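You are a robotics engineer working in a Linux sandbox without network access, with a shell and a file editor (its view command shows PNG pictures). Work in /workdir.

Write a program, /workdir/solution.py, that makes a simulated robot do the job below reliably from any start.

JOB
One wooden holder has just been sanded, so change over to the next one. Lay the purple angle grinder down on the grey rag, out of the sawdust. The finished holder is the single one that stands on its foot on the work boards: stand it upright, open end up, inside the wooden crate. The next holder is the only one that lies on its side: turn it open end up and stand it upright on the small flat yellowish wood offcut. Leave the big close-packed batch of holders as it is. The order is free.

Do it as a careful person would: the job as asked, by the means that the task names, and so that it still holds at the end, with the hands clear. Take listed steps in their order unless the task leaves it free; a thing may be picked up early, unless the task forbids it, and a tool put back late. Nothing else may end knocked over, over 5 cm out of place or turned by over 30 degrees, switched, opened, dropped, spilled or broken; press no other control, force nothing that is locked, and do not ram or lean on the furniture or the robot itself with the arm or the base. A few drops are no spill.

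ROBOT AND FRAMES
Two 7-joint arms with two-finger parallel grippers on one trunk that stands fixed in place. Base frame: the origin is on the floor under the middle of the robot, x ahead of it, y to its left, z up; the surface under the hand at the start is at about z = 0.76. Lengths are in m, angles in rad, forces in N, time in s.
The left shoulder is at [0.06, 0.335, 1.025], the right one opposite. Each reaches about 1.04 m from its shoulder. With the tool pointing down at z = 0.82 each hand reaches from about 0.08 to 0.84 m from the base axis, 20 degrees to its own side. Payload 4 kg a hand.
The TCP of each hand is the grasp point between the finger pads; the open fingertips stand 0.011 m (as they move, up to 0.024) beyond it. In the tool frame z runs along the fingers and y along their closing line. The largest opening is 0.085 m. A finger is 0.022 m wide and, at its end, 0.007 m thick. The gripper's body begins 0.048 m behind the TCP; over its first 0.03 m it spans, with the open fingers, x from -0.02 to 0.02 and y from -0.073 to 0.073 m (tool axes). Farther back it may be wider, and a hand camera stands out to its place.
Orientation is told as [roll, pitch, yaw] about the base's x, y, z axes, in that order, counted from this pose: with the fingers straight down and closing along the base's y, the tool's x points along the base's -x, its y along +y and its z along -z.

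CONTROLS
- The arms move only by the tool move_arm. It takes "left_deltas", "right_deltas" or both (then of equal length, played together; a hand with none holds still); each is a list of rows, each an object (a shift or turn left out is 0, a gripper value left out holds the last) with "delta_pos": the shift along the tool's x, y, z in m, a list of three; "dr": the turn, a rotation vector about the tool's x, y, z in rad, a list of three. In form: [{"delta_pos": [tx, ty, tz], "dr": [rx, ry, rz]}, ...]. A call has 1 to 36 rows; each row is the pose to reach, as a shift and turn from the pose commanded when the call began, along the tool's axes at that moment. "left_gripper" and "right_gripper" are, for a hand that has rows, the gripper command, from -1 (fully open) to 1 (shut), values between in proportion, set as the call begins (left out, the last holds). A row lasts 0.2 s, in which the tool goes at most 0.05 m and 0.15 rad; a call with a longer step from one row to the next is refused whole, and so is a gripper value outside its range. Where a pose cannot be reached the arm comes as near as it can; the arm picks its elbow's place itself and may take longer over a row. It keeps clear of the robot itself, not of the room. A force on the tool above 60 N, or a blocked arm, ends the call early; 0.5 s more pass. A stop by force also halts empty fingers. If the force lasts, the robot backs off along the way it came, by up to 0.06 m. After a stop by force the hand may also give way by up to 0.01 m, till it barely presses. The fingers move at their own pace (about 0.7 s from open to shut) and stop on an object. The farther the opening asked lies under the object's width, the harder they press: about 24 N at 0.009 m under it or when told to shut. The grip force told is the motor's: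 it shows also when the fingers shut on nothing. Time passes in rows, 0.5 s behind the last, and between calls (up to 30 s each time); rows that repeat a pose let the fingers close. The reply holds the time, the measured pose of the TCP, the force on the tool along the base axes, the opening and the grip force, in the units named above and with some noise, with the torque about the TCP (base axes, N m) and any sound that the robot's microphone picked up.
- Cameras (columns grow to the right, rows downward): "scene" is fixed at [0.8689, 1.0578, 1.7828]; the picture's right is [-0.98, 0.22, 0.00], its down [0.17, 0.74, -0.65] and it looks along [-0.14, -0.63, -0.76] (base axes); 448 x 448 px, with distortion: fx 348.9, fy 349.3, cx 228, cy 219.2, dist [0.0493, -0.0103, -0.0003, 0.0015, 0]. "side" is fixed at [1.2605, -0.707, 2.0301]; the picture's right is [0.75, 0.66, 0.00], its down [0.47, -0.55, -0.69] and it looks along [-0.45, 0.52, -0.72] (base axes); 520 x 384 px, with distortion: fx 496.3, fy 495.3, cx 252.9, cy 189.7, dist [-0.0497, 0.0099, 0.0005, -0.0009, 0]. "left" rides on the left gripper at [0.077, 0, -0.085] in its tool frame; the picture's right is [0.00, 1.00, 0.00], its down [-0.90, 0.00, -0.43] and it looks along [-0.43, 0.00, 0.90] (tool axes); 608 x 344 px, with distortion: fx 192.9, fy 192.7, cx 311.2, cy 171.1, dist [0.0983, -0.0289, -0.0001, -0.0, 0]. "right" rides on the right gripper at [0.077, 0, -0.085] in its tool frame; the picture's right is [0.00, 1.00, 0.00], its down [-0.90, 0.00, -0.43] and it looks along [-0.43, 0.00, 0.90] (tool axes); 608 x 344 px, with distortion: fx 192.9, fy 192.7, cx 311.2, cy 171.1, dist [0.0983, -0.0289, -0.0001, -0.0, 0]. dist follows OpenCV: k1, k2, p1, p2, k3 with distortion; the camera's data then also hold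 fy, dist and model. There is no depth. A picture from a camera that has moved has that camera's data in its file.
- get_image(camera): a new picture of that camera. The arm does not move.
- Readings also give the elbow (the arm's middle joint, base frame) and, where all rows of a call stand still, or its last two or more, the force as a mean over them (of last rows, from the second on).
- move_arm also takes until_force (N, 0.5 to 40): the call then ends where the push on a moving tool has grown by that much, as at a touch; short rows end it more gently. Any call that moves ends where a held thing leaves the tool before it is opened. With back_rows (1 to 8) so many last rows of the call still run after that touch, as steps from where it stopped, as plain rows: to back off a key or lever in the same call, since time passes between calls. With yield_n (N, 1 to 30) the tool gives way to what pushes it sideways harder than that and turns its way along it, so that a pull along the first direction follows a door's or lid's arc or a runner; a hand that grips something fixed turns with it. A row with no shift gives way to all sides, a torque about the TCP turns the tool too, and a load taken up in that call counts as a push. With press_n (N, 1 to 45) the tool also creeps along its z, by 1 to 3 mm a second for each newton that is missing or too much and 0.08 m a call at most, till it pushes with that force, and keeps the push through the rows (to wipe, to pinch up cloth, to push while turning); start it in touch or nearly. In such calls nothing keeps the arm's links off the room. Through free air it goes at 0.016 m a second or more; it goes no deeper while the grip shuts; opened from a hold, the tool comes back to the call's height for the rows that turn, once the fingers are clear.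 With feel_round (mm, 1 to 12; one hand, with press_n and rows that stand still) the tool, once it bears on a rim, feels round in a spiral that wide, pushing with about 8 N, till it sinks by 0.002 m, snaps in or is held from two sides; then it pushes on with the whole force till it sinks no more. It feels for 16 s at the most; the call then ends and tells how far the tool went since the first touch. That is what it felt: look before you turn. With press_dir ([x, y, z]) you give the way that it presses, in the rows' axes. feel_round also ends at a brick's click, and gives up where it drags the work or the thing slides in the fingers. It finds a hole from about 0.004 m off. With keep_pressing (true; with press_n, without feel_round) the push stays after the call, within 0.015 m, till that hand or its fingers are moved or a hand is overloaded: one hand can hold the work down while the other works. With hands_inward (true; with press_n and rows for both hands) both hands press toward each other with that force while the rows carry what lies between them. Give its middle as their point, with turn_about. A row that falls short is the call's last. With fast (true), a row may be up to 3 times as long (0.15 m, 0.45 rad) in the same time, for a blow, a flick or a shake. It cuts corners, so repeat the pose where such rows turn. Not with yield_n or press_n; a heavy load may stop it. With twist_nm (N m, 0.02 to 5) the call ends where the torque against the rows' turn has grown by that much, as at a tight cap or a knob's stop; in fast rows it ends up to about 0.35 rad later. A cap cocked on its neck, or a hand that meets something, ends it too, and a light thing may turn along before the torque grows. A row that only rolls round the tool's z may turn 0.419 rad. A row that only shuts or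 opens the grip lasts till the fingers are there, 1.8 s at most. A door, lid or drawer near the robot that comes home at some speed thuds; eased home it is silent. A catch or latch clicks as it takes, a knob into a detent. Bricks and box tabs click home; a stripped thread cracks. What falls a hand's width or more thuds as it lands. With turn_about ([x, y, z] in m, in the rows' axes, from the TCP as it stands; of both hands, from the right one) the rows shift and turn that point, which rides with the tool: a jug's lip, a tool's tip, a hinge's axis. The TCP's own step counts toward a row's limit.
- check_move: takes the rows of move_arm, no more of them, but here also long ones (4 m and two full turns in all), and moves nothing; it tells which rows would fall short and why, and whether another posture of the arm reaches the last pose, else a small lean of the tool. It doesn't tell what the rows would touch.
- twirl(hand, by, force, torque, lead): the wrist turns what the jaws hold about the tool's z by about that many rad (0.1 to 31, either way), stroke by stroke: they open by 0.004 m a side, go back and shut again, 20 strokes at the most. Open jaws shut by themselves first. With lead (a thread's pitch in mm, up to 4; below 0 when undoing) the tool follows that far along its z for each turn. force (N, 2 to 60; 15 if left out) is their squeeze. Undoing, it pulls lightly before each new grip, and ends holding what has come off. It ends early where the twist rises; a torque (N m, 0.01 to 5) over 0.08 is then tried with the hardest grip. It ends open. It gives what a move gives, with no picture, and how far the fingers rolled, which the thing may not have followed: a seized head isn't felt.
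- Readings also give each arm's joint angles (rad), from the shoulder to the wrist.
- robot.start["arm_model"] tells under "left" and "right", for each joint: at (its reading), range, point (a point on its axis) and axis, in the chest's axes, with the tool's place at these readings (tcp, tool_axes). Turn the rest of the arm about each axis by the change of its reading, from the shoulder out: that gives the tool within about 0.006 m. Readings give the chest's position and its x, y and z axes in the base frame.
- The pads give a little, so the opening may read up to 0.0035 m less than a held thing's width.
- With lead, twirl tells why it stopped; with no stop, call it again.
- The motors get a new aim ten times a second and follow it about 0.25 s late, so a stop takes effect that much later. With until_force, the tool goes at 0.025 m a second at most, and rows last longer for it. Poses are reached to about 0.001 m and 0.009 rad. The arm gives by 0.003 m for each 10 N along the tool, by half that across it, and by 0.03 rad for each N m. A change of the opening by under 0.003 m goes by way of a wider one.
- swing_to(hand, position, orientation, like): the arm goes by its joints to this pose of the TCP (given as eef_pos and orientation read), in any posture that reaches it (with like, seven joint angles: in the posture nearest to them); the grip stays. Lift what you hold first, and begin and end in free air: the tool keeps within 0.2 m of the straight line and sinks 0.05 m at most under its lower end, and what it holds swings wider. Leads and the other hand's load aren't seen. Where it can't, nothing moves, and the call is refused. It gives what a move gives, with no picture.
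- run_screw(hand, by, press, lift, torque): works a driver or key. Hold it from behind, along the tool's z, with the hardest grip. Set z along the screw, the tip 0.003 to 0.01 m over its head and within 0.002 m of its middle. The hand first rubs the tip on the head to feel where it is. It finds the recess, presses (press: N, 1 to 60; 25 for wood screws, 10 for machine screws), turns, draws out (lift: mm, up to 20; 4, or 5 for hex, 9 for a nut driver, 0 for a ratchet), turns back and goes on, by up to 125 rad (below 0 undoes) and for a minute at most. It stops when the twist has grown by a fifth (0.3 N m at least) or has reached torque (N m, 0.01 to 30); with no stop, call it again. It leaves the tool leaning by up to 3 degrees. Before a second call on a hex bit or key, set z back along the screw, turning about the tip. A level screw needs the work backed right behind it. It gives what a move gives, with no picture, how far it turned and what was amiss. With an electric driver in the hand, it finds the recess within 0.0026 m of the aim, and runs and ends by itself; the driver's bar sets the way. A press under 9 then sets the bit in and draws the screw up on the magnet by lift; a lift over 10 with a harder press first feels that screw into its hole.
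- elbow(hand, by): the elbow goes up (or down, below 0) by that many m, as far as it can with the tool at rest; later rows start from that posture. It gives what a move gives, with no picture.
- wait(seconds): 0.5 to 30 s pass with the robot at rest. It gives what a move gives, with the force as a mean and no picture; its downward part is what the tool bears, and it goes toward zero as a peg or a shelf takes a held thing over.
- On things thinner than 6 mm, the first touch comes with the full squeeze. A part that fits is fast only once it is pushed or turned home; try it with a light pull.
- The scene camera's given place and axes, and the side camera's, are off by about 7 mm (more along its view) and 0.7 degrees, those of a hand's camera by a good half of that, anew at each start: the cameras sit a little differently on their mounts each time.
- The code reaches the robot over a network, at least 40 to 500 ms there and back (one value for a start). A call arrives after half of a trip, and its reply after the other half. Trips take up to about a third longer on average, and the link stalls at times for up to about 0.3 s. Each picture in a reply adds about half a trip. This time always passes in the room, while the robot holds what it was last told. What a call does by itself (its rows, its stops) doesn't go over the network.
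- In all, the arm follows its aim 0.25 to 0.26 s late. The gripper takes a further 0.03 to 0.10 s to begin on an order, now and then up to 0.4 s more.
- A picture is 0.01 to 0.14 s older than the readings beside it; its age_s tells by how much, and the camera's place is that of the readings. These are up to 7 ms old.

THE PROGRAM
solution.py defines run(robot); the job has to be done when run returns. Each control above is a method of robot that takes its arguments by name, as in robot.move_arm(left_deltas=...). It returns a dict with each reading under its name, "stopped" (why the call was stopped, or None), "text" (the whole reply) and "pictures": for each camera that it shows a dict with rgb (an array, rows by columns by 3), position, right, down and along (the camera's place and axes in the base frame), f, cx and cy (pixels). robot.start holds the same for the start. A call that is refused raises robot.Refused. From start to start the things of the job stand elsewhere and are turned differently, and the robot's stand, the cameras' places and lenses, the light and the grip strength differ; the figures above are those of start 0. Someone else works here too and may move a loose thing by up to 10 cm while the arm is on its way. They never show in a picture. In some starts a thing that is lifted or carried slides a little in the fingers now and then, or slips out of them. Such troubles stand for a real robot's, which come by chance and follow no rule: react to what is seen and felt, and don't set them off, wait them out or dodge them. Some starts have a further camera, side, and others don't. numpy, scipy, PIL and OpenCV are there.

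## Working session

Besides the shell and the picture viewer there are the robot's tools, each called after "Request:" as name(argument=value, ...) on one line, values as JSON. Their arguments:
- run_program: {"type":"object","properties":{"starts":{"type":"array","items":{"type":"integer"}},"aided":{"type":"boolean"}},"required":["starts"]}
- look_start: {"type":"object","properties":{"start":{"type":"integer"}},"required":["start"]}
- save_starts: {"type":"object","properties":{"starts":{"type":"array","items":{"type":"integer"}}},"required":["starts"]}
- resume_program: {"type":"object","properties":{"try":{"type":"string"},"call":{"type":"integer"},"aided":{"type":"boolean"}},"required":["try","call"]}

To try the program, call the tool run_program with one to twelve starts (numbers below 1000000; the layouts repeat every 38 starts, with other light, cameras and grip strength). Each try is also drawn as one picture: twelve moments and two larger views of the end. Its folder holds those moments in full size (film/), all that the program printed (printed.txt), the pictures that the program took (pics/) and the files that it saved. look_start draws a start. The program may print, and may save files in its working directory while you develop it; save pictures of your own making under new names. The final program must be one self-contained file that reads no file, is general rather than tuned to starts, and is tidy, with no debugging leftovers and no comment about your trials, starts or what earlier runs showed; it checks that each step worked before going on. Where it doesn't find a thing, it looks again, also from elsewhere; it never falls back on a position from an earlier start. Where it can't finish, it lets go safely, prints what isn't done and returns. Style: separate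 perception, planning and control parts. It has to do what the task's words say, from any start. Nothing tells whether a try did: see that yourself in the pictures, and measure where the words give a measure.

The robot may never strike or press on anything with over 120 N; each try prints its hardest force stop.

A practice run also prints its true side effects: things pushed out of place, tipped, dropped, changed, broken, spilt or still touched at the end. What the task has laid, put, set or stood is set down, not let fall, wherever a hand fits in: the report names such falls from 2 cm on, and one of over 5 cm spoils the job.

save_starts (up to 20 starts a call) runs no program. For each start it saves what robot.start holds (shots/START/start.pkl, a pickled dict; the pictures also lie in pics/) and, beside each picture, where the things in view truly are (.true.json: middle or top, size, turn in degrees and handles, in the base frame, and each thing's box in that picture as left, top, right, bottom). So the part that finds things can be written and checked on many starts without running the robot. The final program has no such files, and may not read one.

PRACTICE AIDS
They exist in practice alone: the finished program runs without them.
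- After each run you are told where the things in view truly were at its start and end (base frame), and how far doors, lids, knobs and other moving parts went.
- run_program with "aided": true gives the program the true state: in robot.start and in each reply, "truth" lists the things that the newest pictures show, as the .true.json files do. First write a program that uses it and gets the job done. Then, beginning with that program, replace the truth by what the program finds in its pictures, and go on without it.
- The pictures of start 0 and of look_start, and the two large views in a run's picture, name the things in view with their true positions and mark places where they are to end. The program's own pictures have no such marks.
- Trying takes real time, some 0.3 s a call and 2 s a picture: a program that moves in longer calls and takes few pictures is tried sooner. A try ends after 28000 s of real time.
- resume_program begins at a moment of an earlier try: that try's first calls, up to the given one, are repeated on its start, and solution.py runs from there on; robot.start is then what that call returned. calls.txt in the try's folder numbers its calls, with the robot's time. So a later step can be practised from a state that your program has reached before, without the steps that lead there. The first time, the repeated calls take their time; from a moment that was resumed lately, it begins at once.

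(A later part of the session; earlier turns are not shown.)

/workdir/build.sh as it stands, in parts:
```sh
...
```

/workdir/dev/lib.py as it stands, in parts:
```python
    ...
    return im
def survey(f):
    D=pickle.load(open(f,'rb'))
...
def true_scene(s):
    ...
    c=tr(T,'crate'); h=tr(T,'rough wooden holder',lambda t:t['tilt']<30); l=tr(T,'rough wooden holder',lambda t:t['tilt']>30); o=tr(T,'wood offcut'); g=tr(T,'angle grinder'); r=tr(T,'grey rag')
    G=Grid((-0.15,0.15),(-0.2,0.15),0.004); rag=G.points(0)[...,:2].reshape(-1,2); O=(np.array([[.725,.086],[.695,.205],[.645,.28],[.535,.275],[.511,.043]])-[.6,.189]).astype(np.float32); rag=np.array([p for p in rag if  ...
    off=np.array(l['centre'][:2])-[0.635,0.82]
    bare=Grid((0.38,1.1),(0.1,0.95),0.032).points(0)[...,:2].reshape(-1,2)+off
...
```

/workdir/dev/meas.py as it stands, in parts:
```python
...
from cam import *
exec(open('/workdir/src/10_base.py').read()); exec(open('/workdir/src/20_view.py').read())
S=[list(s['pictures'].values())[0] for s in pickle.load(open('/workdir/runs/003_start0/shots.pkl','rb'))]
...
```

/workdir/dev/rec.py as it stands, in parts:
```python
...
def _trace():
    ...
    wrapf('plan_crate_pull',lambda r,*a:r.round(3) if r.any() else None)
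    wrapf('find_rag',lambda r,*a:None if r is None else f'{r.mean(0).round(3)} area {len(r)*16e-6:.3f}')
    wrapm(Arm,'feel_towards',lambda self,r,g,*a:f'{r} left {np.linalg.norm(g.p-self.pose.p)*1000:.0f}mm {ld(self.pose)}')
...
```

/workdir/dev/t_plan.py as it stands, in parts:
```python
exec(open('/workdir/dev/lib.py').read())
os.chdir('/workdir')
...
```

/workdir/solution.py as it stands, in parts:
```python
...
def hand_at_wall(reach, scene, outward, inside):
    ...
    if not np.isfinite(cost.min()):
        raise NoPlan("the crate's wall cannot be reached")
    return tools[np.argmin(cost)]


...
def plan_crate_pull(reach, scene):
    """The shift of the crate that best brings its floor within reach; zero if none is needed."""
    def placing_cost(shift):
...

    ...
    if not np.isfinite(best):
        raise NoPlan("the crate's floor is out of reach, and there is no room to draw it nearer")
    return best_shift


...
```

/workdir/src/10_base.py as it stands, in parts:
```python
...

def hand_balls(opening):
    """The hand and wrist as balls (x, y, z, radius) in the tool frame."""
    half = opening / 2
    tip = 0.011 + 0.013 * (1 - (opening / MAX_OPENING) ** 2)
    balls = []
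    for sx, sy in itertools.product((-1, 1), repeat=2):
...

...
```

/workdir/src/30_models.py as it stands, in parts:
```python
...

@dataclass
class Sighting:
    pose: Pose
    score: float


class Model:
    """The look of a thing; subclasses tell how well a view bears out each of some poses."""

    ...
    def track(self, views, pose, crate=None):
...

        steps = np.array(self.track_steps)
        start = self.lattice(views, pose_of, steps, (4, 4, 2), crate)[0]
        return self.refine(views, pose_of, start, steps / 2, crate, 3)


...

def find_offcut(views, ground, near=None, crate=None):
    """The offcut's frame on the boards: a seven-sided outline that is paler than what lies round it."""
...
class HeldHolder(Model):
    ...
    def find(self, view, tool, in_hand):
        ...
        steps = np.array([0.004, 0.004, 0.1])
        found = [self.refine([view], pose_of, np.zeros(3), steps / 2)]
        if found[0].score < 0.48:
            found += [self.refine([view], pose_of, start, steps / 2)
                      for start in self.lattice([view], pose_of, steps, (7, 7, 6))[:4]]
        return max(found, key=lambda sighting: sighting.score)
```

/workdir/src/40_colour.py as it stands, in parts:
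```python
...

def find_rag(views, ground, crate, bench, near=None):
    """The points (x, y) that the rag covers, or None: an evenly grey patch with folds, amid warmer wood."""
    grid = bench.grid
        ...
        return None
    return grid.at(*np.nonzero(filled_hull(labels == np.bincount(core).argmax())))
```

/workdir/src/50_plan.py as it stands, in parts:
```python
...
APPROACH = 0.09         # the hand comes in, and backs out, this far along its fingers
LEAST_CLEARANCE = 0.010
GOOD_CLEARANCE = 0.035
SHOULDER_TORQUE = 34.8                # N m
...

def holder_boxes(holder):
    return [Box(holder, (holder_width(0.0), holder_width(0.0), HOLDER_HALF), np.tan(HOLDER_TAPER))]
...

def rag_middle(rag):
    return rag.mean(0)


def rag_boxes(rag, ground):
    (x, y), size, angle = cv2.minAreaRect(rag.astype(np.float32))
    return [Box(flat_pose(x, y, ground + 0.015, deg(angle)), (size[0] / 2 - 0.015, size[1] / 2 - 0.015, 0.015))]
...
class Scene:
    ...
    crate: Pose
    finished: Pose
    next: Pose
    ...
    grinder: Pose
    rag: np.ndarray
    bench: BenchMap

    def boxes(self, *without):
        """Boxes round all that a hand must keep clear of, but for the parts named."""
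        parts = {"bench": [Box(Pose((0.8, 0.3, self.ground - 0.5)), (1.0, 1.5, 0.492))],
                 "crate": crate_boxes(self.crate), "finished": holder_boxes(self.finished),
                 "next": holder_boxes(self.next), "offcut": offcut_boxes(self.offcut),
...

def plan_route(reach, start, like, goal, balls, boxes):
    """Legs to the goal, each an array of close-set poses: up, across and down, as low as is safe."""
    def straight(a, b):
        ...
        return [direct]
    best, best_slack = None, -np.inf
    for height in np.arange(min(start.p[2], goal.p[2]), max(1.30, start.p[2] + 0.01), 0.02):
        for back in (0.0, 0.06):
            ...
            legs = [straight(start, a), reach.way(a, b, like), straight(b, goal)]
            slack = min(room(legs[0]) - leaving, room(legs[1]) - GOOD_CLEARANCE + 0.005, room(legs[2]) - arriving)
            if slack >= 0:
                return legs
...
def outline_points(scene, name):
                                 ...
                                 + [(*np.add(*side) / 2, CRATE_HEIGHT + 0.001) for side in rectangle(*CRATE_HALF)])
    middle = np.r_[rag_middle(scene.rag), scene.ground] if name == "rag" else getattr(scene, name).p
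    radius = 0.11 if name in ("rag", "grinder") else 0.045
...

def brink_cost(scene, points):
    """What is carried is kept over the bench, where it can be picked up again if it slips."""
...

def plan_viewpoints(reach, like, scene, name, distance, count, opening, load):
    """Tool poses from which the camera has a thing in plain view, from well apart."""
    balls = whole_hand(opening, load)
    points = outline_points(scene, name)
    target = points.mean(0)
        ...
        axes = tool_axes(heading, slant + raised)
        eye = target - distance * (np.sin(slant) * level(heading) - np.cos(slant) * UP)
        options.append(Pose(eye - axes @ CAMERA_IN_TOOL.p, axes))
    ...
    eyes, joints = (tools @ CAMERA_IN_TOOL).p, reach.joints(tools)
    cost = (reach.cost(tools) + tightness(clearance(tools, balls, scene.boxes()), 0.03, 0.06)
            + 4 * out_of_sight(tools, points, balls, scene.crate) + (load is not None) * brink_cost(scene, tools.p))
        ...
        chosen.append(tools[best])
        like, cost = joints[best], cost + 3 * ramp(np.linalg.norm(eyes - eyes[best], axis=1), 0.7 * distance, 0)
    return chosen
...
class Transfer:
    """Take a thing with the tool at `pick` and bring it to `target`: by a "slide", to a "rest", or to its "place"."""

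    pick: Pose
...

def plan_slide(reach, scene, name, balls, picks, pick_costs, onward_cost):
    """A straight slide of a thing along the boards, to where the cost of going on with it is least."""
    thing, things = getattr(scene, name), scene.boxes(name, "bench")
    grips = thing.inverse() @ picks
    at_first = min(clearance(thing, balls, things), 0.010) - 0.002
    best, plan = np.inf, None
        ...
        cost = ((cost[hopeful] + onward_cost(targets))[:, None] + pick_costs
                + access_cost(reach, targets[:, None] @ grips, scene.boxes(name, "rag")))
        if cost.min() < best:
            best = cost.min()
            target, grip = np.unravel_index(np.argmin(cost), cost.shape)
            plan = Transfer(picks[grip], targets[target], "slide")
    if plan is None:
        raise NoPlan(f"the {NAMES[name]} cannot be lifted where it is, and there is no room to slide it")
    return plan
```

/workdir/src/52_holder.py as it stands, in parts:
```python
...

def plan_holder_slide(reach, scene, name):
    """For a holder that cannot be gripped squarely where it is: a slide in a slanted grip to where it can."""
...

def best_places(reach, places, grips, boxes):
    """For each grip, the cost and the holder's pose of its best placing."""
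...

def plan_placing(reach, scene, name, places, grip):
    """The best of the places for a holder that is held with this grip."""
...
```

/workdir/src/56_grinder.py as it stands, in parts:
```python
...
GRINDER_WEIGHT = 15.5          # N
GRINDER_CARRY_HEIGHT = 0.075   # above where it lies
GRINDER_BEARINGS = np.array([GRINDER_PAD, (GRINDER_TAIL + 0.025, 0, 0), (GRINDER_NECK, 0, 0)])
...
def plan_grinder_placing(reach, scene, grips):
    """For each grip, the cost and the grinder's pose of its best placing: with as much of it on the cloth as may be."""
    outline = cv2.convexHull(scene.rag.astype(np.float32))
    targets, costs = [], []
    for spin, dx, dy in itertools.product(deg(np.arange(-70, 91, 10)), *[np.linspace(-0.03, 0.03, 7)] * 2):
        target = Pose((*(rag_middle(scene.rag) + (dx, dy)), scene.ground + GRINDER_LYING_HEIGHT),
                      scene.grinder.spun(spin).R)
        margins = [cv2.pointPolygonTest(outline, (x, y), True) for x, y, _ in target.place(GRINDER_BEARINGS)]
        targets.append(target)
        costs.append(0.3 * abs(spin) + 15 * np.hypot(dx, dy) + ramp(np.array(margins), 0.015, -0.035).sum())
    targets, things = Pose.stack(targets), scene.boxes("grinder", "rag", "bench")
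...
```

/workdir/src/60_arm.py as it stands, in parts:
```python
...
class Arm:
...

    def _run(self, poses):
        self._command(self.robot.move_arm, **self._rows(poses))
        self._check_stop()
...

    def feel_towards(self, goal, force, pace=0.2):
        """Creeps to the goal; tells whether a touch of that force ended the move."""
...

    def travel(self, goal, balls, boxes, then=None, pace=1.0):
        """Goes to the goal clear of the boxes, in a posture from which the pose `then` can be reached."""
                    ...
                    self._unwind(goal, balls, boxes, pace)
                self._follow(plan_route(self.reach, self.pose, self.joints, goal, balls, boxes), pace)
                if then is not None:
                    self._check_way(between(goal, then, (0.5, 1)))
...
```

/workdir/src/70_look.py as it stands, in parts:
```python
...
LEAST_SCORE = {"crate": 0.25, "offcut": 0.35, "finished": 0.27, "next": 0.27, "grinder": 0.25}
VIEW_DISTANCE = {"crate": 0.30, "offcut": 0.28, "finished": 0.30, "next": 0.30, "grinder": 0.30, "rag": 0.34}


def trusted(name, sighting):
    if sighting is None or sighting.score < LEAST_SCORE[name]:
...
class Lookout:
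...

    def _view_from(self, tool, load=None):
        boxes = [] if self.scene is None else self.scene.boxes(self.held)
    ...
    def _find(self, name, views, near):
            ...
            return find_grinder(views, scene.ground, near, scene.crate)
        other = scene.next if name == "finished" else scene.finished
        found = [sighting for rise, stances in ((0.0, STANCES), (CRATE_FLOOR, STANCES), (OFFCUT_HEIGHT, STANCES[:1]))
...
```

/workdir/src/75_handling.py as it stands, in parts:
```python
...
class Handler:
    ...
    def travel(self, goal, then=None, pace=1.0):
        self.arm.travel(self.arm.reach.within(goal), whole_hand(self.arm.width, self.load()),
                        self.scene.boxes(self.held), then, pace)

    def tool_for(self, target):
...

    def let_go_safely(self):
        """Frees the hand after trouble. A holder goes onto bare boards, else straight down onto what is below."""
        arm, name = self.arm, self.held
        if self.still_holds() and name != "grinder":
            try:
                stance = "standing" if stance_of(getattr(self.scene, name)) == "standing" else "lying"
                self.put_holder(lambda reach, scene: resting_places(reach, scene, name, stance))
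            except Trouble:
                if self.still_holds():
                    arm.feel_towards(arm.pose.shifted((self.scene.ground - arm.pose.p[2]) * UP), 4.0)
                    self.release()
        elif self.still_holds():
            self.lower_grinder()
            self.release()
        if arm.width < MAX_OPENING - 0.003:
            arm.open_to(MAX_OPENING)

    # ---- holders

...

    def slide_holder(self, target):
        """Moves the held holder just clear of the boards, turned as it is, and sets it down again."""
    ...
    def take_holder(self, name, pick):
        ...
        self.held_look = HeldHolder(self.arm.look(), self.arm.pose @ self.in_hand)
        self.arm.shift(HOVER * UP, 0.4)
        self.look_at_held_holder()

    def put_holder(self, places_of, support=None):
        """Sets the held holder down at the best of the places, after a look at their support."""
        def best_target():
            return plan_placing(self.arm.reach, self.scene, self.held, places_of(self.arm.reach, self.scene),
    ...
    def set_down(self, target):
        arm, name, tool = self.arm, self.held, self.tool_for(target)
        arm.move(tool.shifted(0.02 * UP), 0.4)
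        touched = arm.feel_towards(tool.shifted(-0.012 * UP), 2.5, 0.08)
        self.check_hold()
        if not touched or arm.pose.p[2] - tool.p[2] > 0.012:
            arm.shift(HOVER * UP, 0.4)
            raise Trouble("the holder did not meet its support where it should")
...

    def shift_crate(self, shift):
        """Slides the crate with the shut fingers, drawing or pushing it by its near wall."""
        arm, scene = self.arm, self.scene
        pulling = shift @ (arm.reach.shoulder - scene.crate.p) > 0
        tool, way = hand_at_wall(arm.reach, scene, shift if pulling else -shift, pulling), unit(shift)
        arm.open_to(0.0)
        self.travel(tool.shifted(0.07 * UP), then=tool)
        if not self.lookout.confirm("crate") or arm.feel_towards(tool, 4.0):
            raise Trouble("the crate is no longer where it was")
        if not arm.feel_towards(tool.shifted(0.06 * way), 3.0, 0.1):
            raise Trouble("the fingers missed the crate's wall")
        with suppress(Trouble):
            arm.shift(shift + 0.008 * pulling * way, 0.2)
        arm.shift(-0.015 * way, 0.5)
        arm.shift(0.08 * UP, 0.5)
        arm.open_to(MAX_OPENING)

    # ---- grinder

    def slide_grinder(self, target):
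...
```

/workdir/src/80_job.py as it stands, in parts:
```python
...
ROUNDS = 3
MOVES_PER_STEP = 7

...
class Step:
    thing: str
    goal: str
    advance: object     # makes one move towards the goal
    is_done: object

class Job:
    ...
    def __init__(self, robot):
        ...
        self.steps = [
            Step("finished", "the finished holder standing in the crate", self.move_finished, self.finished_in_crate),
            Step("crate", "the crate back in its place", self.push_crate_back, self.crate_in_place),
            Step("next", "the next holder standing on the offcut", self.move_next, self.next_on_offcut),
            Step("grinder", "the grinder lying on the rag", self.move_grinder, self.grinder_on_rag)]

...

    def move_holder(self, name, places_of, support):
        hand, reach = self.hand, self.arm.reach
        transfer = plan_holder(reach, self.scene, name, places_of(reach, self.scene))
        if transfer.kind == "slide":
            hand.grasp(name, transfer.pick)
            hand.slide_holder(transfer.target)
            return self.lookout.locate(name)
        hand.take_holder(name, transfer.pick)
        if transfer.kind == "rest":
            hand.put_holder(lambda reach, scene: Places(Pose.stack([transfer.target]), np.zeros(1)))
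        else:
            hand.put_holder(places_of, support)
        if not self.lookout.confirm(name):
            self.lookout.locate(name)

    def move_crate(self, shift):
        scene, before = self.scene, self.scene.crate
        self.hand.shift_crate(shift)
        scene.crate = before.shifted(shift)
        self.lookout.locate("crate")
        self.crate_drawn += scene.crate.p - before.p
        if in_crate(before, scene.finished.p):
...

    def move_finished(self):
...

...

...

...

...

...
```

```bash
cd /workdir && python3 - <<'EOF'
import re
def sub(f,a,b,n=1):
    s=open(f).read(); assert s.count(a)>=1,(f,a[:60]); 
    if n==1: assert s.count(a)==1,(f,a[:60],s.count(a))
    open(f,'w').write(s.replace(a,b))
# ---- rag
f='src/40_colour.py'
sub(f,'''def find_rag(views, ground, crate, bench, near=None):
    """The points (x, y) that the rag covers, or None: an evenly grey patch with folds, amid warmer wood."""''',
'''@dataclass
class Rag:
    outline: np.ndarray
    middle: np.ndarray      # of the cloth's bulk: where it lies in folds it counts more


def find_rag(views, ground, crate, bench, near=None):
    """The rag, or None: an evenly grey patch with folds, amid warmer wood."""''')
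sub(f,'''    return grid.at(*np.nonzero(filled_hull(labels == np.bincount(core).argmax())))''',
'''    patch = filled_hull(labels == np.bincount(core).argmax())
    points = grid.at(*np.nonzero(patch))
    return Rag(cv2.convexHull(points.astype(np.float32)), np.average(points, 0, bench.raised[patch] + 0.1))''')
f='src/50_plan.py'
sub(f,'''def rag_middle(rag):
    return rag.mean(0)


''','')
sub(f,'cv2.minAreaRect(rag.astype(np.float32))','cv2.minAreaRect(rag.outline)')
sub(f,'    rag: np.ndarray\n','    rag: Rag\n')
for g in ('src/50_plan.py','src/56_grinder.py','src/70_look.py','src/80_job.py'):
    s=open(g).read(); s=s.replace('rag_middle(self.scene.rag)','self.scene.rag.middle').replace('rag_middle(scene.rag)','scene.rag.middle'); open(g,'w').write(s)
f='src/56_grinder.py'
sub(f,'''    outline = cv2.convexHull(scene.rag.astype(np.float32))
''','')
sub(f,'cv2.pointPolygonTest(outline,','cv2.pointPolygonTest(scene.rag.outline,')
sub(f,'*[np.linspace(-0.03, 0.03, 7)] * 2)','*[np.linspace(-0.02, 0.02, 5)] * 2)')
sub(f,'15 * np.hypot(dx, dy)','2000 * (dx * dx + dy * dy)')
sub(f,'GRINDER_CARRY_HEIGHT = 0.075','GRINDER_CARRY_HEIGHT = 0.070')
# ---- routes
f='src/50_plan.py'
sub(f,'''def plan_route(reach, start, like, goal, balls, boxes):
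    """Legs to the goal, each an array of close-set poses: up, across and down, as low as is safe."""''',
'''def plan_route(reach, start, like, goal, balls, boxes, above):
    """Legs to the goal, each an array of close-set poses: up, across above a given height, and down."""''')
sub(f,'''    best, best_slack = None, -np.inf
''','''    best, best_slack, below = None, -np.inf, boxes + [slab(above)]
''')
sub(f,'''            slack = min(room(legs[0]) - leaving, room(legs[1]) - GOOD_CLEARANCE + 0.005, room(legs[2]) - arriving)
''','''            slack = min(room(legs[0]) - leaving, room(legs[2]) - arriving,
                        clearance(legs[1], balls, below).min() - GOOD_CLEARANCE + 0.005)
''')
sub(f,'''def holder_boxes(holder):''','''def slab(top):
    """All of the bench up to this height."""
    return Box(Pose((0.8, 0.3, top - 0.5)), (1.0, 1.5, 0.5))


def holder_boxes(holder):''')
sub(f,'''        parts = {"bench": [Box(Pose((0.8, 0.3, self.ground - 0.5)), (1.0, 1.5, 0.492))],
                 "crate": crate_boxes(self.crate), "finished": holder_boxes(self.finished),''',
'''        parts = {"bench": [slab(self.ground - 0.008)],
                 "crate": crate_boxes(self.crate), "finished": holder_boxes(self.finished),''')
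sub(f,'''def plan_viewpoints(reach, like, scene, name, distance, count, opening, load):
    """Tool poses from which the camera has a thing in plain view, from well apart."""
    balls = whole_hand(opening, load)
''','''def plan_viewpoints(reach, like, scene, name, count, opening, load):
    """Tool poses from which the camera has a thing in plain view, from well apart."""
    balls, boxes = whole_hand(opening, load), scene.boxes() + [slab(search_height(scene, name))]
''')
sub(f,'''        eye = target - distance * (np.sin''','''        eye = target - VIEW_DISTANCE * (np.sin''')
sub(f,'''tightness(clearance(tools, balls, scene.boxes()), 0.03, 0.06)''','''tightness(clearance(tools, balls, boxes), 0.03, 0.06)''')
sub(f,'''        like, cost = joints[best], cost + 3 * ramp(np.linalg.norm(eyes - eyes[best], axis=1), 0.7 * distance, 0)''',
'''        like, cost = joints[best], cost + 3 * ramp(np.linalg.norm(eyes - eyes[best], axis=1), 0.7 * VIEW_DISTANCE, 0)''')
sub(f,'''def brink_cost(scene, points):''','''def search_height(scene, name):
    """A hand that keeps above this height cannot meet the thing, wherever it has got to."""
    return scene.ground + (CRATE_HEIGHT if name == "crate" else 2 * HOLDER_HALF)


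def brink_cost(scene, points):''')
sub(f,'''LEAST_CLEARANCE = 0.010
''','''VIEW_DISTANCE = 0.31
LEAST_CLEARANCE = 0.010
''')
sub(f,'''    """Take a thing with the tool at `pick` and bring it to `target`: by a "slide", to a "rest", or to its "place"."""
''','''    """With the tool at `pick`, bring a thing to `target`: by a "drag" or "slide", to a "rest" or to its "place"."""
''')
sub(f,'''def plan_slide(reach, scene, name, balls, picks, pick_costs, onward_cost):''','''def plan_slide(reach, scene, name, balls, picks, pick_costs, onward_cost, kind="slide"):''')
sub(f,'''    grips = thing.inverse() @ picks
''','''    grips, opening = thing.inverse() @ picks, MAX_OPENING * (kind == "slide")
''')
sub(f,'''scene.boxes(name, "rag")))
        if cost''','''scene.boxes(name, "rag"), opening))
        if cost''')
sub(f,'''Transfer(picks[grip], targets[target], "slide")''','''Transfer(picks[grip], targets[target], kind)''')
f='src/60_arm.py'
sub(f,'''    def travel(self, goal, balls, boxes, then=None, pace=1.0):''','''    def travel(self, goal, balls, boxes, above, then=None, pace=1.0):''')
sub(f,'goal, balls, boxes), pace)\n                if then','goal, balls, boxes, above), pace)\n                if then')
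sub(f,'''    def _run(self, poses):
        self._command(self.robot.move_arm, **self._rows(poses))''','''    def _run(self, poses, **manner):
        self._command(self.robot.move_arm, **self._rows(poses), **manner)''')
sub(f,'''    def feel_towards(self''','''    def stroke(self, by, force):
        """Shifts the tool while it presses downwards with this force."""
        for poses in self._calls(self._straight(self.pose.shifted(by)), 0.2):
            self._run(poses.shifted((self.pose.p[2] - poses.p[0, 2]) * UP), press_n=force,
                      press_dir=(-self.pose.R[2]).tolist())

    def feel_towards(self''')
# ---- base
f='src/10_base.py'
sub(f,'''def hand_balls(opening):
    """The hand and wrist as balls (x, y, z, radius) in the tool frame."""
    half = opening / 2
    tip = 0.011 + 0.013 * (1 - (opening / MAX_OPENING) ** 2)
''','''def upright(pose):
    return pose.z[2] > np.cos(deg(8))


def fingertip(opening):
    """How far the fingers' ends stand beyond the TCP."""
    return 0.011 + 0.013 * (1 - (opening / MAX_OPENING) ** 2)


def hand_balls(opening):
    """The hand and wrist as balls (x, y, z, radius) in the tool frame."""
    half, tip = opening / 2, fingertip(opening)
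''')
# ---- models
f='src/30_models.py'
sub(f,'''        steps = np.array(self.track_steps)
        start = self.lattice(views, pose_of, steps, (4, 4, 2), crate)[0]
        return self.refine(views, pose_of, start, steps / 2, crate, 3)
''','''        steps = np.array(self.track_steps)
        starts = (np.zeros(3), self.lattice(views, pose_of, steps, (4, 4, 2), crate)[0])
        return likeliest([self.refine(views, pose_of, start, steps / 2, crate, 3) for start in starts], pose)
''')
sub(f,'''class Model:''','''def likeliest(sightings, expected):
    """The best sighting; one that is far from the expected pose has to be clearly better."""
    return max(sightings, key=lambda sighting: sighting.score - 4 * np.linalg.norm(sighting.pose.p - expected.p))


class Model:''')
sub(f,'''                      for start in self.lattice([view], pose_of, steps, (7, 7, 6))[:4]]
        return max(found, key=lambda sighting: sighting.score)''','''                      for start in self.lattice([view], pose_of, steps, (7, 7, 6))[:4]]
        return likeliest(found, tool @ in_hand)''')
sub(f,'''def find_offcut(views''','''def fit_leaning_holder(views, holder, crate):
    """A holder near this pose that rests on other things, at any height and tilt."""
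    def pose_of(*change):
        return Pose(holder.p + change[:3], turn(change[3:]) @ holder.R)

    return HOLDER_WIRES.refine(views, pose_of, np.zeros(6), (0.003,) * 3 + (0.09,) * 3, crate, 3)


def find_offcut(views''')
EOF
cat > src/54_crate.py <<'EOF'


# =============================================================================
# Planning: drawing a far crate within reach, and pushing it back
# =============================================================================

CRATE_RIM_BALLS = np.array([(*(a + (b - a) * share), z, 0.001) for a, b in np.array(rectangle(*CRATE_HALF))
                            for share in np.arange(0, 1, 0.05) for z in (0.015, 0.06)])
CRATE_GRIPS = GRIPS[(GRIPS.z[:, 2] < -0.45) & (GRIPS.R[:, 2, 0] >= 0)]


def with_crate_at(scene, crate):
    """The scene after the crate has been moved, with what is in it."""
    inside = in_crate(scene.crate, scene.finished.p)
    return replace(scene, crate=crate,
                   finished=crate @ scene.crate.inverse() @ scene.finished if inside else scene.finished)


def wall_point(crate, outward):
    """Where a line from the crate's middle in this direction comes out of its wall, and the wall's normal."""
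    k = np.argmax([level(crate.yaw + k * np.pi / 2) @ outward for k in range(4)])
    normal = level(crate.yaw + k * np.pi / 2)
    return crate.p + CRATE_HALF[k % 2] * outward / (outward @ normal), normal


def hand_at_wall(reach, scene, shift):
    """A pose of the shut hand just off the near wall's top slat, from which it can move the crate by this shift."""
    pulling = shift @ (reach.shoulder - scene.crate.p) > 0
    point, normal = wall_point(scene.crate, shift if pulling else -shift)
    aside = wrap(reach.heading_to(point) - heading_of(-normal))
    options, costs = [], []
    for lean, share, off in itertools.product(deg(np.arange(15, 56, 5)), (0, 0.3, 0.6, 1), np.arange(0.02, 0.085, 0.004)):
        options.append(Pose(point + (-off if pulling else off) * normal + (CRATE_HEIGHT - 0.018) * UP,
                            tool_axes(heading_of(-normal) + share * aside, lean)))
        costs.append(lean + 0.3 * abs(share * aside) + 5 * off)
    tools = Pose.stack(options)
    cost = (reach.cost(tools) + reach.cost(tools.shifted(shift + 0.025 * unit(shift))) + costs
            + tightness(clearance(tools, whole_hand(0.0), scene.boxes()), 0.008, 0.009))
    if not np.isfinite(cost.min()):
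        raise NoPlan("the crate's wall cannot be reached")
    return tools[np.argmin(cost)]


def can_shift(reach, scene, shift):
    try:
        hand_at_wall(reach, scene, shift)
    except NoPlan:
        return False
    return True


def crate_work_cost(reach, scene):
    """The cost of standing the finished holder in the crate, and of first taking it out if it has fallen in."""
    boxes, holder = scene.boxes("finished"), scene.finished
    cost = best_places(reach, crate_places(reach, scene), CRATE_GRIPS, boxes)[0].min()
    if in_crate(scene.crate, holder.p) and np.isfinite(cost):
        middle = Pose((*scene.crate.p[:2], holder.p[2]), holder.R)
        there, moved = holder_access(reach, Pose.stack([holder, middle]), GRIPS, boxes).min((1, 2))
        cost += min(there, 3 + min(moved, 3) + fingertip_poses(reach, holder, boxes)[0].min(), 20)
    return cost


def plan_crate_pull(reach, scene):
    """The shift of the crate that best brings its floor within reach; zero if none is needed."""
    best, best_shift = crate_work_cost(reach, scene), np.zeros(3)
    others = scene.boxes("crate", "bench", "finished" if in_crate(scene.crate, scene.finished.p) else None)
    towards = unit((reach.shoulder - scene.crate.p) * (1, 1, 0))
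    for normal in (level(scene.crate.yaw + k * np.pi / 2) for k in range(4)):
        if normal @ towards < 0.4 or not can_shift(reach, scene, 0.02 * normal):
            continue
        for distance in np.arange(0.02, 0.21, 0.02):
            crate = scene.crate.shifted(distance * normal)
            cost = 1.0 + 3 * distance + tightness(clearance(crate, CRATE_RIM_BALLS, others), 0.008, 0.025)
            if cost >= best:
                break
            cost += crate_work_cost(reach, with_crate_at(scene, crate))
            if cost < best:
                best, best_shift = cost, distance * normal
    if not np.isfinite(best):
        raise NoPlan("the crate's floor is out of reach, and there is no room to draw it nearer")
    return best_shift
EOF
python3 - <<'EOF'
def sub(f,a,b):
    s=open(f).read(); assert s.count(a)==1,(f,a[:60],s.count(a)); open(f,'w').write(s.replace(a,b))
f='/workdir/src/52_holder.py'
s=open(f).read(); i=s.index('def plan_holder_slide'); j=s.index('def best_places')
s=s[:i]+'''def fingertip_poses(reach, holder, boxes):
    """Costs and poses of the shut hand with its fingertips on top of a lying holder."""
    top = holder.p + holder_width(0.0) * UP
    sides, leans = np.transpose(list(itertools.product(deg(np.arange(-80, 81, 20)), deg(np.arange(0, 71, 10)))))
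    tools = Pose.stack([Pose(top + 0.011 * np.sin(lean) * UP, tool_axes(reach.heading_to(top) + side, lean))
                        for side, lean in zip(sides, leans)]).backed(fingertip(0.0))
    return access_cost(reach, tools, boxes, 0.0) + leans, tools


def plan_holder_slide(reach, scene, name):
    """Moves a holder to where it can be gripped squarely: in a slanted grip, or else under the fingertips."""
    holder, boxes = getattr(scene, name), scene.boxes(name)
    lying = stance_of(holder) == "lying"

    def onward_cost(targets):
        clutter = np.min(gap(targets.p[:, None], scene.bench.bare), 1, initial=0.1) * ~in_crate(scene.crate, targets.p)
        return np.min(holder_access(reach, targets, GRIPS[::3], boxes) + GRIP_COSTS[::3], (1, 2)) + 20 * clutter

    def slide(costs, tools, kind):
        few = np.argsort(costs)[:8]
        return plan_slide(reach, scene, name, HOLDER_BALLS, tools[few], costs[few], onward_cost, kind)

    angles = deg((0, 6, -6, 12, -12, 16, -16, 20, -20, 25, -25))
    slants = [spin * UP + roll * holder.z for spin in angles for roll in (angles if lying else [0.0])]
    try:
        return slide(*holder_picks(reach, holder, scene.boxes(name, "rag"), slants), "slide")
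    except NoPlan:
        if not lying:
            raise
    return slide(*fingertip_poses(reach, holder, boxes), "drag")


'''+s[j:]
open(f,'w').write(s)
sub(f,'''def plan_placing(reach''','''def firmly_seated(in_hand):
    """Whether the middle of the pads is well on the holder's walls."""
    return holder_boxes(in_hand)[0].distance(np.array([0.0, 0.0, 0.003]) * (1, 1, 1) + (0, 0, 0)) < -0.006


def over_a_rest(scene, name):
    """Whether a held holder would come to rest well if it were lowered straight down."""
    holder = getattr(scene, name)
    rise = holder.p[2] - scene.ground - (HOLDER_HALF if stance_of(holder) != "lying" else holder_width(0.0))
    room = clearance(holder.shifted(-rise * UP), HOLDER_BALLS, scene.boxes(name, "bench", "offcut"))
    return (rise < 0.07 and room > 0.005 and scene.bench.margin(holder.p) > 0.04
            and not np.sin(deg(15)) < abs(holder.z[2]) < np.cos(deg(15)))


def plan_placing(reach''')
sub(f,'np.array([0.0, 0.0, 0.003]) * (1, 1, 1) + (0, 0, 0)','np.zeros(3)')
sub('/workdir/src/50_plan.py','''        raise NoPlan(f"the {NAMES[name]} cannot be lifted where it is, and there is no room to slide it")''',
'''        raise NoPlan(f"the {NAMES[name]} can be neither lifted where it is nor slid to a better place")''')

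f='/workdir/src/70_look.py'
sub(f,'''VIEW_DISTANCE = {"crate": 0.30, "offcut": 0.28, "finished": 0.30, "next": 0.30, "grinder": 0.30, "rag": 0.34}
''','')
sub(f,'''def trusted(name, sighting):''','''def beyond_doubt(name, sighting):
    return sighting is not None and sighting.score > 1.55 * LEAST_SCORE[name]


def best_of(sightings):
    return max(filter(None, sightings), key=lambda sighting: sighting.score, default=None)


def trusted(name, sighting):''')
s=open(f).read(); i=s.index('    def _view_from'); j=s.index('    def survey')
s=s[:i]+'''    def _views_from(self, tools, name=None, load=None):
        arm, scene, views = self.arm, self.scene, []
        boxes, above = ([], 0.0) if scene is None else (scene.boxes(self.held), search_height(scene, name))
        for tool in tools:
            with suppress(Trouble):
                arm.travel(tool, whole_hand(arm.width, load), boxes, above)
                views.append(arm.look(load))
        return views or [arm.look(load)]

    def _tour(self, places, name=None, load=None):
        return self._views_from([Pose(place[:3], tool_axes(*deg(place[3:]))) for place in places], name, load)

    def _close_views(self, scene, name, count, load=None):
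        arm = self.arm
        return self._views_from(plan_viewpoints(arm.reach, arm.joints, scene, name, count, arm.width, load), name, load)

'''+s[j:]
i=s.index('        other = scene.next if')
s=s[:i]+'''        return self._find_holder(scene.next if name == "finished" else scene.finished, views, near, name)

    def _find_holder(self, other, views, near, name):
        """The holder that is not the other one, on the boards, in the crate, or on the offcut or the rag."""
        crate, ground = self.scene.crate, self.scene.ground
        found = [sighting for rise, stance in itertools.product((0.0, CRATE_FLOOR, OFFCUT_HEIGHT), STANCES)
                 for sighting in find_holders(views, ground + rise, stance, near, crate, 4)
                 if gap(sighting.pose.p, other.p) > 0.05
                 and clearance(sighting.pose, HOLDER_BALLS, crate_boxes(crate)) > -0.012]
        best = best_of(found)
        if beyond_doubt(name, best) or best is None:
            return best
        leaning = best_of(fit_leaning_holder(views, sighting.pose, crate)
                          for sighting in sorted(found, key=lambda sighting: -sighting.score)[:4])
        return leaning if leaning.score > best.score + 0.07 else best

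    def locate(self, name, load=None):
        """Looks for a thing where it was last and, unless it is plain to see there, all over the bench."""
        views = self._close_views(self.scene, name, 3, load)
        sighting = self._find(name, views, getattr(self.scene, name).p)
        if not beyond_doubt(name, sighting):
            guess = self._find(name, views + self._tour(SECOND_SURVEY, name, load), None)
            if guess is not None:
                views = self._close_views(replace(self.scene, **{name: guess.pose}), name, 3, load)
                sighting = best_of([sighting, self._find(name, views, guess.pose.p)])
        setattr(self.scene, name, trusted(name, sighting))

    def confirm(self, name, load=None, views=None):
        """Whether a picture from here shows a thing where it was, to a centimetre or so; notes where exactly.

        The grinder has no sharp lines, and one picture does not better what is known of it."""
        known, crate = getattr(self.scene, name), None if name == "crate" else self.scene.crate
        sighting = MODELS[name].track(views or [self.arm.look(load)], known, crate)
        rough = name == "grinder"
        if sighting.score < LEAST_SCORE[name] or gap(sighting.pose.p, known.p) > (0.022 if rough else 0.015):
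            return False
        if not rough:
            setattr(self.scene, name, sighting.pose)
        return True

    def inspect(self, name):
        """Goes to see whether a thing is still where it was, and finds it if not."""
        if not self.confirm(name, views=self._close_views(self.scene, name, 1)):
            self.locate(name)

    def locate_rag(self):
        scene = self.scene
        grinder = balls_in(scene.grinder, GRINDER_BALLS)
        views = [view.screened(grinder) for view in self._close_views(scene, "rag", 2)]
        rag = find_rag(views, scene.ground, scene.crate, scene.bench, scene.rag.middle)
        if rag is None:
            views = self._tour(SURVEY)
            scene.bench = BenchMap(views, scene.ground, scene.crate)
            rag = find_rag(views, scene.ground, scene.crate, scene.bench)
        if rag is None:
            raise Trouble("the rag is not seen")
        scene.rag = rag
'''
s=s.replace('''        return self._find_holder(scene.next if name == "finished" else scene.finished, views, near, name)

    def _find_holder(self, other, views, near, name):
        """The holder that is not the other one, on the boards, in the crate, or on the offcut or the rag."""
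        crate, ground = self.scene.crate, self.scene.ground
''','''        return self._find_holder(name, views, near)

    def _find_holder(self, name, views, near):
        """The holder that is not the other one, on the boards, in the crate, or on the offcut or the rag."""
        crate, ground = self.scene.crate, self.scene.ground
        other = self.scene.next if name == "finished" else self.scene.finished
''')
open(f,'w').write(s)

f='/workdir/src/75_handling.py'
sub(f,'''        self.arm.travel(self.arm.reach.within(goal), whole_hand(self.arm.width, self.load()),
                        self.scene.boxes(self.held), then, pace)
''','''        """A load is kept low, so that a slip does little harm; the empty hand keeps above all loose things."""
        above = self.scene.ground + (0.0 if self.held else 2 * HOLDER_HALF)
        self.arm.travel(self.arm.reach.within(goal), whole_hand(self.arm.width, self.load()),
                        self.scene.boxes(self.held), above - 0.008, then, pace)
''')
s=open(f).read(); i=s.index('    def let_go_safely'); j=s.index('    # ---- holders')
s=s[:i]+'''    def let_go_safely(self):
        """Frees the hand after trouble: sets down what it holds, a holder if need be on a bare spot."""
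        arm, name = self.arm, self.held
        if self.still_holds() and name != "grinder" and not over_a_rest(self.scene, name):
            stance = "standing" if stance_of(getattr(self.scene, name)) == "standing" else "lying"
            with suppress(Trouble):
                self.put_holder(lambda reach, scene: resting_places(reach, scene, name, stance))
        if self.still_holds():
            if name == "grinder":
                self.lower_grinder()
            else:
                arm.feel_towards(arm.pose.shifted((self.scene.ground - arm.pose.p[2]) * UP), 2.5, 0.12)
            self.release()
        if arm.width < MAX_OPENING - 0.003:
            arm.open_to(MAX_OPENING)

'''+s[j:]
open(f,'w').write(s)
sub(f,'''    def slide_holder(self, target):''','''    def drag_holder(self, name, touch, target):
        """Presses on a lying holder with the shut fingers and draws it along."""
        arm = self.arm
        arm.open_to(0.0)
        self.travel(touch.backed(0.05), then=touch)
        if not arm.feel_towards(touch.backed(0.01), 3.0) and not arm.feel_towards(touch.shifted(-0.015 * UP), 3.0, 0.1):
            raise Trouble(f"the fingers missed the {NAMES[name]}")
        arm.stroke(target.p - getattr(self.scene, name).p, 6.0)
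        setattr(self.scene, name, target)
        arm.move(arm.pose.backed(APPROACH).shifted(0.02 * UP), 0.4)
        arm.open_to(MAX_OPENING)

    def slide_holder(self, target):''')
sub(f,'''        self.arm.shift(HOVER * UP, 0.4)
        self.look_at_held_holder()

''','''        self.arm.shift(HOVER * UP, 0.4)
        self.look_at_held_holder()
        if not firmly_seated(self.in_hand):
            raise Trouble("the holder has slid to the ends of the fingers")

''')
sub(f,'''        arm.move(tool.shifted(0.02 * UP), 0.4)
        touched = arm.feel_towards(tool.shifted(-0.012 * UP), 2.5, 0.08)
        self.check_hold()
        if not touched or arm.pose.p[2] - tool.p[2] > 0.012:
''','''        arm.move(tool.shifted(HOVER * UP), 0.4)
        touched = arm.feel_towards(tool.shifted(-0.018 * UP), 2.5, 0.08)
        self.check_hold()
        if not touched or arm.pose.p[2] - tool.p[2] > 0.022:
''')
s=open(f).read(); i=s.index('    def shift_crate'); j=s.index('    # ---- grinder')
s=s[:i]+'''    def shift_crate(self, shift):
        """Slides the crate with the shut fingers, drawing or pushing it by its near wall; tells how far they went."""
        arm = self.arm
        tool, way = hand_at_wall(arm.reach, self.scene, shift), unit(shift)
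        arm.open_to(0.0)
        self.travel(tool.shifted(0.07 * UP), then=tool)
        if not self.lookout.confirm("crate") or arm.feel_towards(tool, 4.0):
            raise Trouble("the crate is no longer where it was")
        arm.feel_towards(tool.shifted(0.03 * way), 3.5, 0.1)
        touch = arm.pose
        with suppress(Trouble):
            arm.shift(shift + 0.008 * in_crate(self.scene.crate, touch.backed(-fingertip(0.0)).p + 0 * way) * way, 0.2)
        went = (arm.pose.p - touch.p) * (1, 1, 0)
        arm.shift(-0.015 * way, 0.5)
        arm.shift(0.08 * UP, 0.5)
        arm.open_to(MAX_OPENING)
        return went

'''+s[j:]
s=s.replace('''shift + 0.008 * in_crate(self.scene.crate, touch.backed(-fingertip(0.0)).p + 0 * way) * way''','''shift + (0.012 if in_crate(self.scene.crate, tool.p) else 0.002) * way''')
open(f,'w').write(s)

f='/workdir/src/80_job.py'
s=open(f).read(); i=s.index('    def move_holder'); j=s.index('    def push_crate_back')
s=s[:i]+'''    def move_holder(self, name, places_of, support):
        hand, reach = self.hand, self.arm.reach
        transfer = plan_holder(reach, self.scene, name, places_of(reach, self.scene))
        if transfer.kind == "drag":
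            hand.drag_holder(name, transfer.pick, transfer.target)
        elif transfer.kind == "slide":
            hand.grasp(name, transfer.pick)
            hand.slide_holder(transfer.target)
        else:
            hand.take_holder(name, transfer.pick)
            if transfer.kind == "rest":
                hand.put_holder(lambda reach, scene: Places(Pose.stack([transfer.target]), np.zeros(1)))
            else:
                hand.put_holder(places_of, support)
            if self.lookout.confirm(name):
                return
        self.lookout.locate(name)

    def move_crate(self, shift):
        before = self.scene
        went = self.hand.shift_crate(shift)
        self.lookout.scene = with_crate_at(before, before.crate.shifted(went))
        self.lookout.locate("crate")
        self.crate_drawn += self.scene.crate.p - before.crate.p
        self.lookout.scene = with_crate_at(before, self.scene.crate)

    def move_finished(self):
        shift = plan_crate_pull(self.arm.reach, self.scene)
        if shift.any():
            self.move_crate(shift)
        else:
            self.move_holder("finished", crate_places, "crate")

    def finished_in_crate(self):
        return upright(self.scene.finished) and in_crate(self.scene.crate, self.scene.finished.p)

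'''+s[j:]
s=s.replace('return (stance_of(holder) == "standing" and gap','return (upright(holder) and gap').replace('self.scene.rag.middle) < 0.055','self.scene.rag.middle) < 0.045').replace('MOVES_PER_STEP = 7','MOVES_PER_STEP = 12')
open(f,'w').write(s)
sub('/workdir/dev/rec.py',"f'{r.mean(0).round(3)} area {len(r)*16e-6:.3f}'","f'{r.middle.round(3)} area {cv2.contourArea(r.outline):.3f}'")
sub('/workdir/dev/lib.py',"+r['centre'][:2]\n","+r['centre'][:2]; rag=Rag(cv2.convexHull(rag.astype(np.float32)),np.array(r['centre'][:2])+[0.006,-0.005])\n")
EOF
./build.sh dev/rec.py; cat dev/t_plan.py
```

```text
2449 solution.py
exec(open('/workdir/dev/lib.py').read())
os.chdir('/workdir')
def tryit(f):
    try: return f()
    except Trouble as e: return e
for s in map(int,sys.argv[1:]):
    S,st=true_scene(s); R=Reach(st,'left'); t=time.time(); out=[str(s)]
    sh=tryit(lambda:plan_crate_pull(R,S))
    if isinstance(sh,Trouble):
        sh=tryit(lambda:plan_crate_pull(R,replace(S,next=offcut_places(R,S).poses[6]))); out.append('NEXT FIRST')
    out.append(str(sh) if isinstance(sh,Trouble) else f'pull {np.linalg.norm(sh):.2f} {time.time()-t:.0f}s')
    for name,pl in (('finished',crate_places),('next',offcut_places)):
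        if name=='finished' and isinstance(sh,Trouble): continue
        S1=replace(S,crate=S.crate.shifted(sh)) if name=='finished' else S
        for k in range(4):
            p=tryit(lambda:plan_holder(R,S1,name,pl(R,S1)))
            if isinstance(p,Trouble): out.append(str(p)); break
            g=getattr(S1,name).inverse()@p.pick
            out.append(f'{name[0]} {p.kind} {ld(p.pick)} s{np.degrees(np.arccos(np.abs(g.inverse().R[1,:2]).max().clip(0,1))):.0f}')
            S1=replace(S1,**{name:p.target})
            if p.kind=='place': break
    S1=S
    for k in range(4):
        p=tryit(lambda:plan_grinder(R,S1))
        if isinstance(p,Trouble): out.append(str(p)); break
        out.append(f'g {ld(p.pick)}>{p.target.p[:2].round(3)} {np.degrees(p.target.yaw):.0f}'); S1=replace(S1,grinder=p.target)
        if p.kind=='place': break
    print(' | '.join(out),f'{time.time()-t:.0f}s',flush=True)
```

```bash
cd /workdir && python3 - <<'EOF'
def sub(f,a,b):
    s=open(f).read(); assert s.count(a)==1,(f,a[:60],s.count(a)); open(f,'w').write(s.replace(a,b))
f='/workdir/src/80_job.py'
sub(f,'''        self.lookout.scene = with_crate_at(before, before.crate.shifted(went))
        self.lookout.locate("crate")
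        self.crate_drawn += self.scene.crate.p - before.crate.p
        self.lookout.scene = with_crate_at(before, self.scene.crate)
''','''        self.lookout.scene = with_crate_at(before, before.crate.shifted(went))
        try:
            self.lookout.locate("crate")
        finally:
            self.crate_drawn += self.scene.crate.p - before.crate.p
            self.lookout.scene = with_crate_at(before, self.scene.crate)
''')
sub(f,'''    thing: str
    goal: str
''','''    thing: str
    support: object     # the thing that it is to end on or in, if a picture of it is checked at once
    goal: str
''')
sub(f,'''            Step("finished", "the finished holder standing in the crate", self.move_finished, self.finished_in_crate),
            Step("crate", "the crate back in its place", self.push_crate_back, self.crate_in_place),
            Step("next", "the next holder standing on the offcut", self.move_next, self.next_on_offcut),
            Step("grinder", "the grinder lying on the rag", self.move_grinder, self.grinder_on_rag)]''',
'''            Step("finished", "crate", "the finished holder in the crate", self.move_finished, self.finished_in_crate),
            Step("crate", None, "the crate back in its place", self.push_crate_back, self.crate_in_place),
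            Step("next", "offcut", "the next holder on the offcut", self.move_next, self.next_on_offcut),
            Step("grinder", None, "the grinder on the rag", self.move_grinder, self.grinder_on_rag)]''')
sub(f,"    support: object     # the thing that it is to end on or in, if a picture of it is checked at once\n","    support: object     # what else has to be looked at again after trouble\n")
sub(f,'''                self.lookout.locate(step.thing)
''','''                if step.support is not None:
                    self.lookout.inspect(step.support)
                self.lookout.locate(step.thing)
''')
EOF
cat > dev/exp_drag.py <<'EOF'

def _exp(robot):
    job=Job(robot); A=job.arm
    for arm in (job.arm, job.idle_arm): arm.move(arm.high(arm.pose))
    for arm in (job.idle_arm, job.arm): arm.swing(arm.home)
    job.lookout.survey()
    for lean,side,by in ((20,0,(-0.08,0,0)),(50,0,(0.06,-0.02,0)),(65,-20,(-0.06,-0.04,0)),(30,40,(0,0.07,0))):
        S=job.scene; h=S.next; top=h.p+holder_width(0.0)*UP
        tool=Pose(top+0.011*np.sin(deg(lean))*UP,tool_axes(A.reach.heading_to(top)+deg(side),deg(lean))).backed(fingertip(0.0))
        try:
            job.hand.drag_holder('next',tool,h.shifted(by))
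        except Trouble as e: print('Try',e); job.hand.let_go_safely()
        job.lookout.locate('next'); n=job.scene.next
        print('Try drag',lean,by,'went',(n.p-h.p).round(3),'turn',np.degrees(angle_between(n,h)).round())
_run=_exp
EOF
./build.sh dev/rec.py dev/exp_drag.py && (python3 dev/t_plan.py 0 4 5 22 > /tmp/plan.txt 2>&1 &)
```

```text
2469 solution.py
```

Request:
run_program(starts=[0], aided=true)

```text
start 0: the program ran to its end; ended at 334 s after 143 calls; force stops 0; side effects: none; picture: runs/013_start0/film.png
truly, at the start (base frame, m): angle grinder middle [0.764, -0.038, 0.816], turned -4.0 degrees; grey rag middle [0.6, 0.189, 0.795]; rough wooden holder middle [1.019, 0.22, 0.841], turned -29.0 degrees; crate top [0.883, 0.653, 0.794], turned 83.0 degrees; rough wooden holder middle [0.635, 0.82, 0.814], turned -160.0 degrees; wood offcut middle [0.509, 0.427, 0.793], turned -111.0 degrees; sanded wooden holder middle [0.381, -0.44, 0.819], turned -89.0 degrees; sanded wooden holder middle [0.453, -0.454, 0.819], turned 91.0 degrees; sanded wooden holder middle [0.453, -0.374, 0.819], turned 179.0 degrees; sanded wooden holder middle [0.384, -0.526, 0.819], turned 0.0 degrees; sanded wooden holder middle [0.456, -0.535, 0.819], turned 0.0 degrees; sanded wooden holder middle [0.529, -0.461, 0.819], turned -180.0 degrees; sanded wooden holder middle [0.388, -0.607, 0.819], turned -90.0 degrees; sanded wooden holder middle [0.533, -0.537, 0.819], turned -90.0 degrees; sanded wooden holder middle [0.461, -0.613, 0.819], turned -91.0 degrees; sanded wooden holder middle [0.605, -0.452, 0.819], turned -90.0 degrees
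truly, at the end (base frame, m): angle grinder middle [0.764, -0.038, 0.816], turned -4.0 degrees; grey rag middle [0.6, 0.189, 0.795]; rough wooden holder middle [1.019, 0.22, 0.841], turned -29.0 degrees; crate top [0.883, 0.653, 0.794], turned 83.0 degrees; rough wooden holder middle [0.637, 0.885, 0.814], turned -160.0 degrees; wood offcut middle [0.509, 0.427, 0.793], turned -111.0 degrees; wooden crate middle [0.883, 0.653, 0.887], turned 83.0 degrees; sanded wooden holder middle [0.453, -0.454, 0.819], turned 91.0 degrees; sanded wooden holder middle [0.381, -0.44, 0.819], turned -89.0 degrees; sanded wooden holder middle [0.456, -0.535, 0.819], turned 0.0 degrees; sanded wooden holder middle [0.529, -0.461, 0.819], turned -180.0 degrees; sanded wooden holder middle [0.453, -0.374, 0.819], turned 179.0 degrees; sanded wooden holder middle [0.384, -0.526, 0.819], turned 0.0 degrees; sanded wooden holder middle [0.533, -0.537, 0.819], turned -90.0 degrees; sanded wooden holder middle [0.461, -0.613, 0.819], turned -91.0 degrees; sanded wooden holder middle [0.605, -0.452, 0.819], turned -90.0 degrees
truly, parts that move: sanding pad turns from 0 (shut) to 360 (open) degrees: -0 at the start, -0 to -0 on the way, -0 at the end; grinder switch slides from 0 (shut) to 12 (open) mm: -0 at the start, -0 to -0 on the way, -0 at the end; speed dial turns from 0 (shut) to 180 (open) degrees: 90 at the start, 90 to 90 on the way, 90 at the end; spindle lock button slides from 0 (shut) to 4 (open) mm: -0 at the start, -0 to -0 on the way, -0 at the end
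59 Try drag 20 (-0.08, 0, 0) went [-0.064  0.007  0.   ] turn 2.0
85 Try drag 50 (0.06, -0.02, 0) went [ 0.056 -0.013  0.   ] turn 14.0
114 Try drag 65 (-0.06, -0.04, 0) went [0.007 0.007 0.   ] turn 2.0
143 Try drag 30 (0, 0.07, 0) went [0.003 0.065 0.   ] turn 14.0
```

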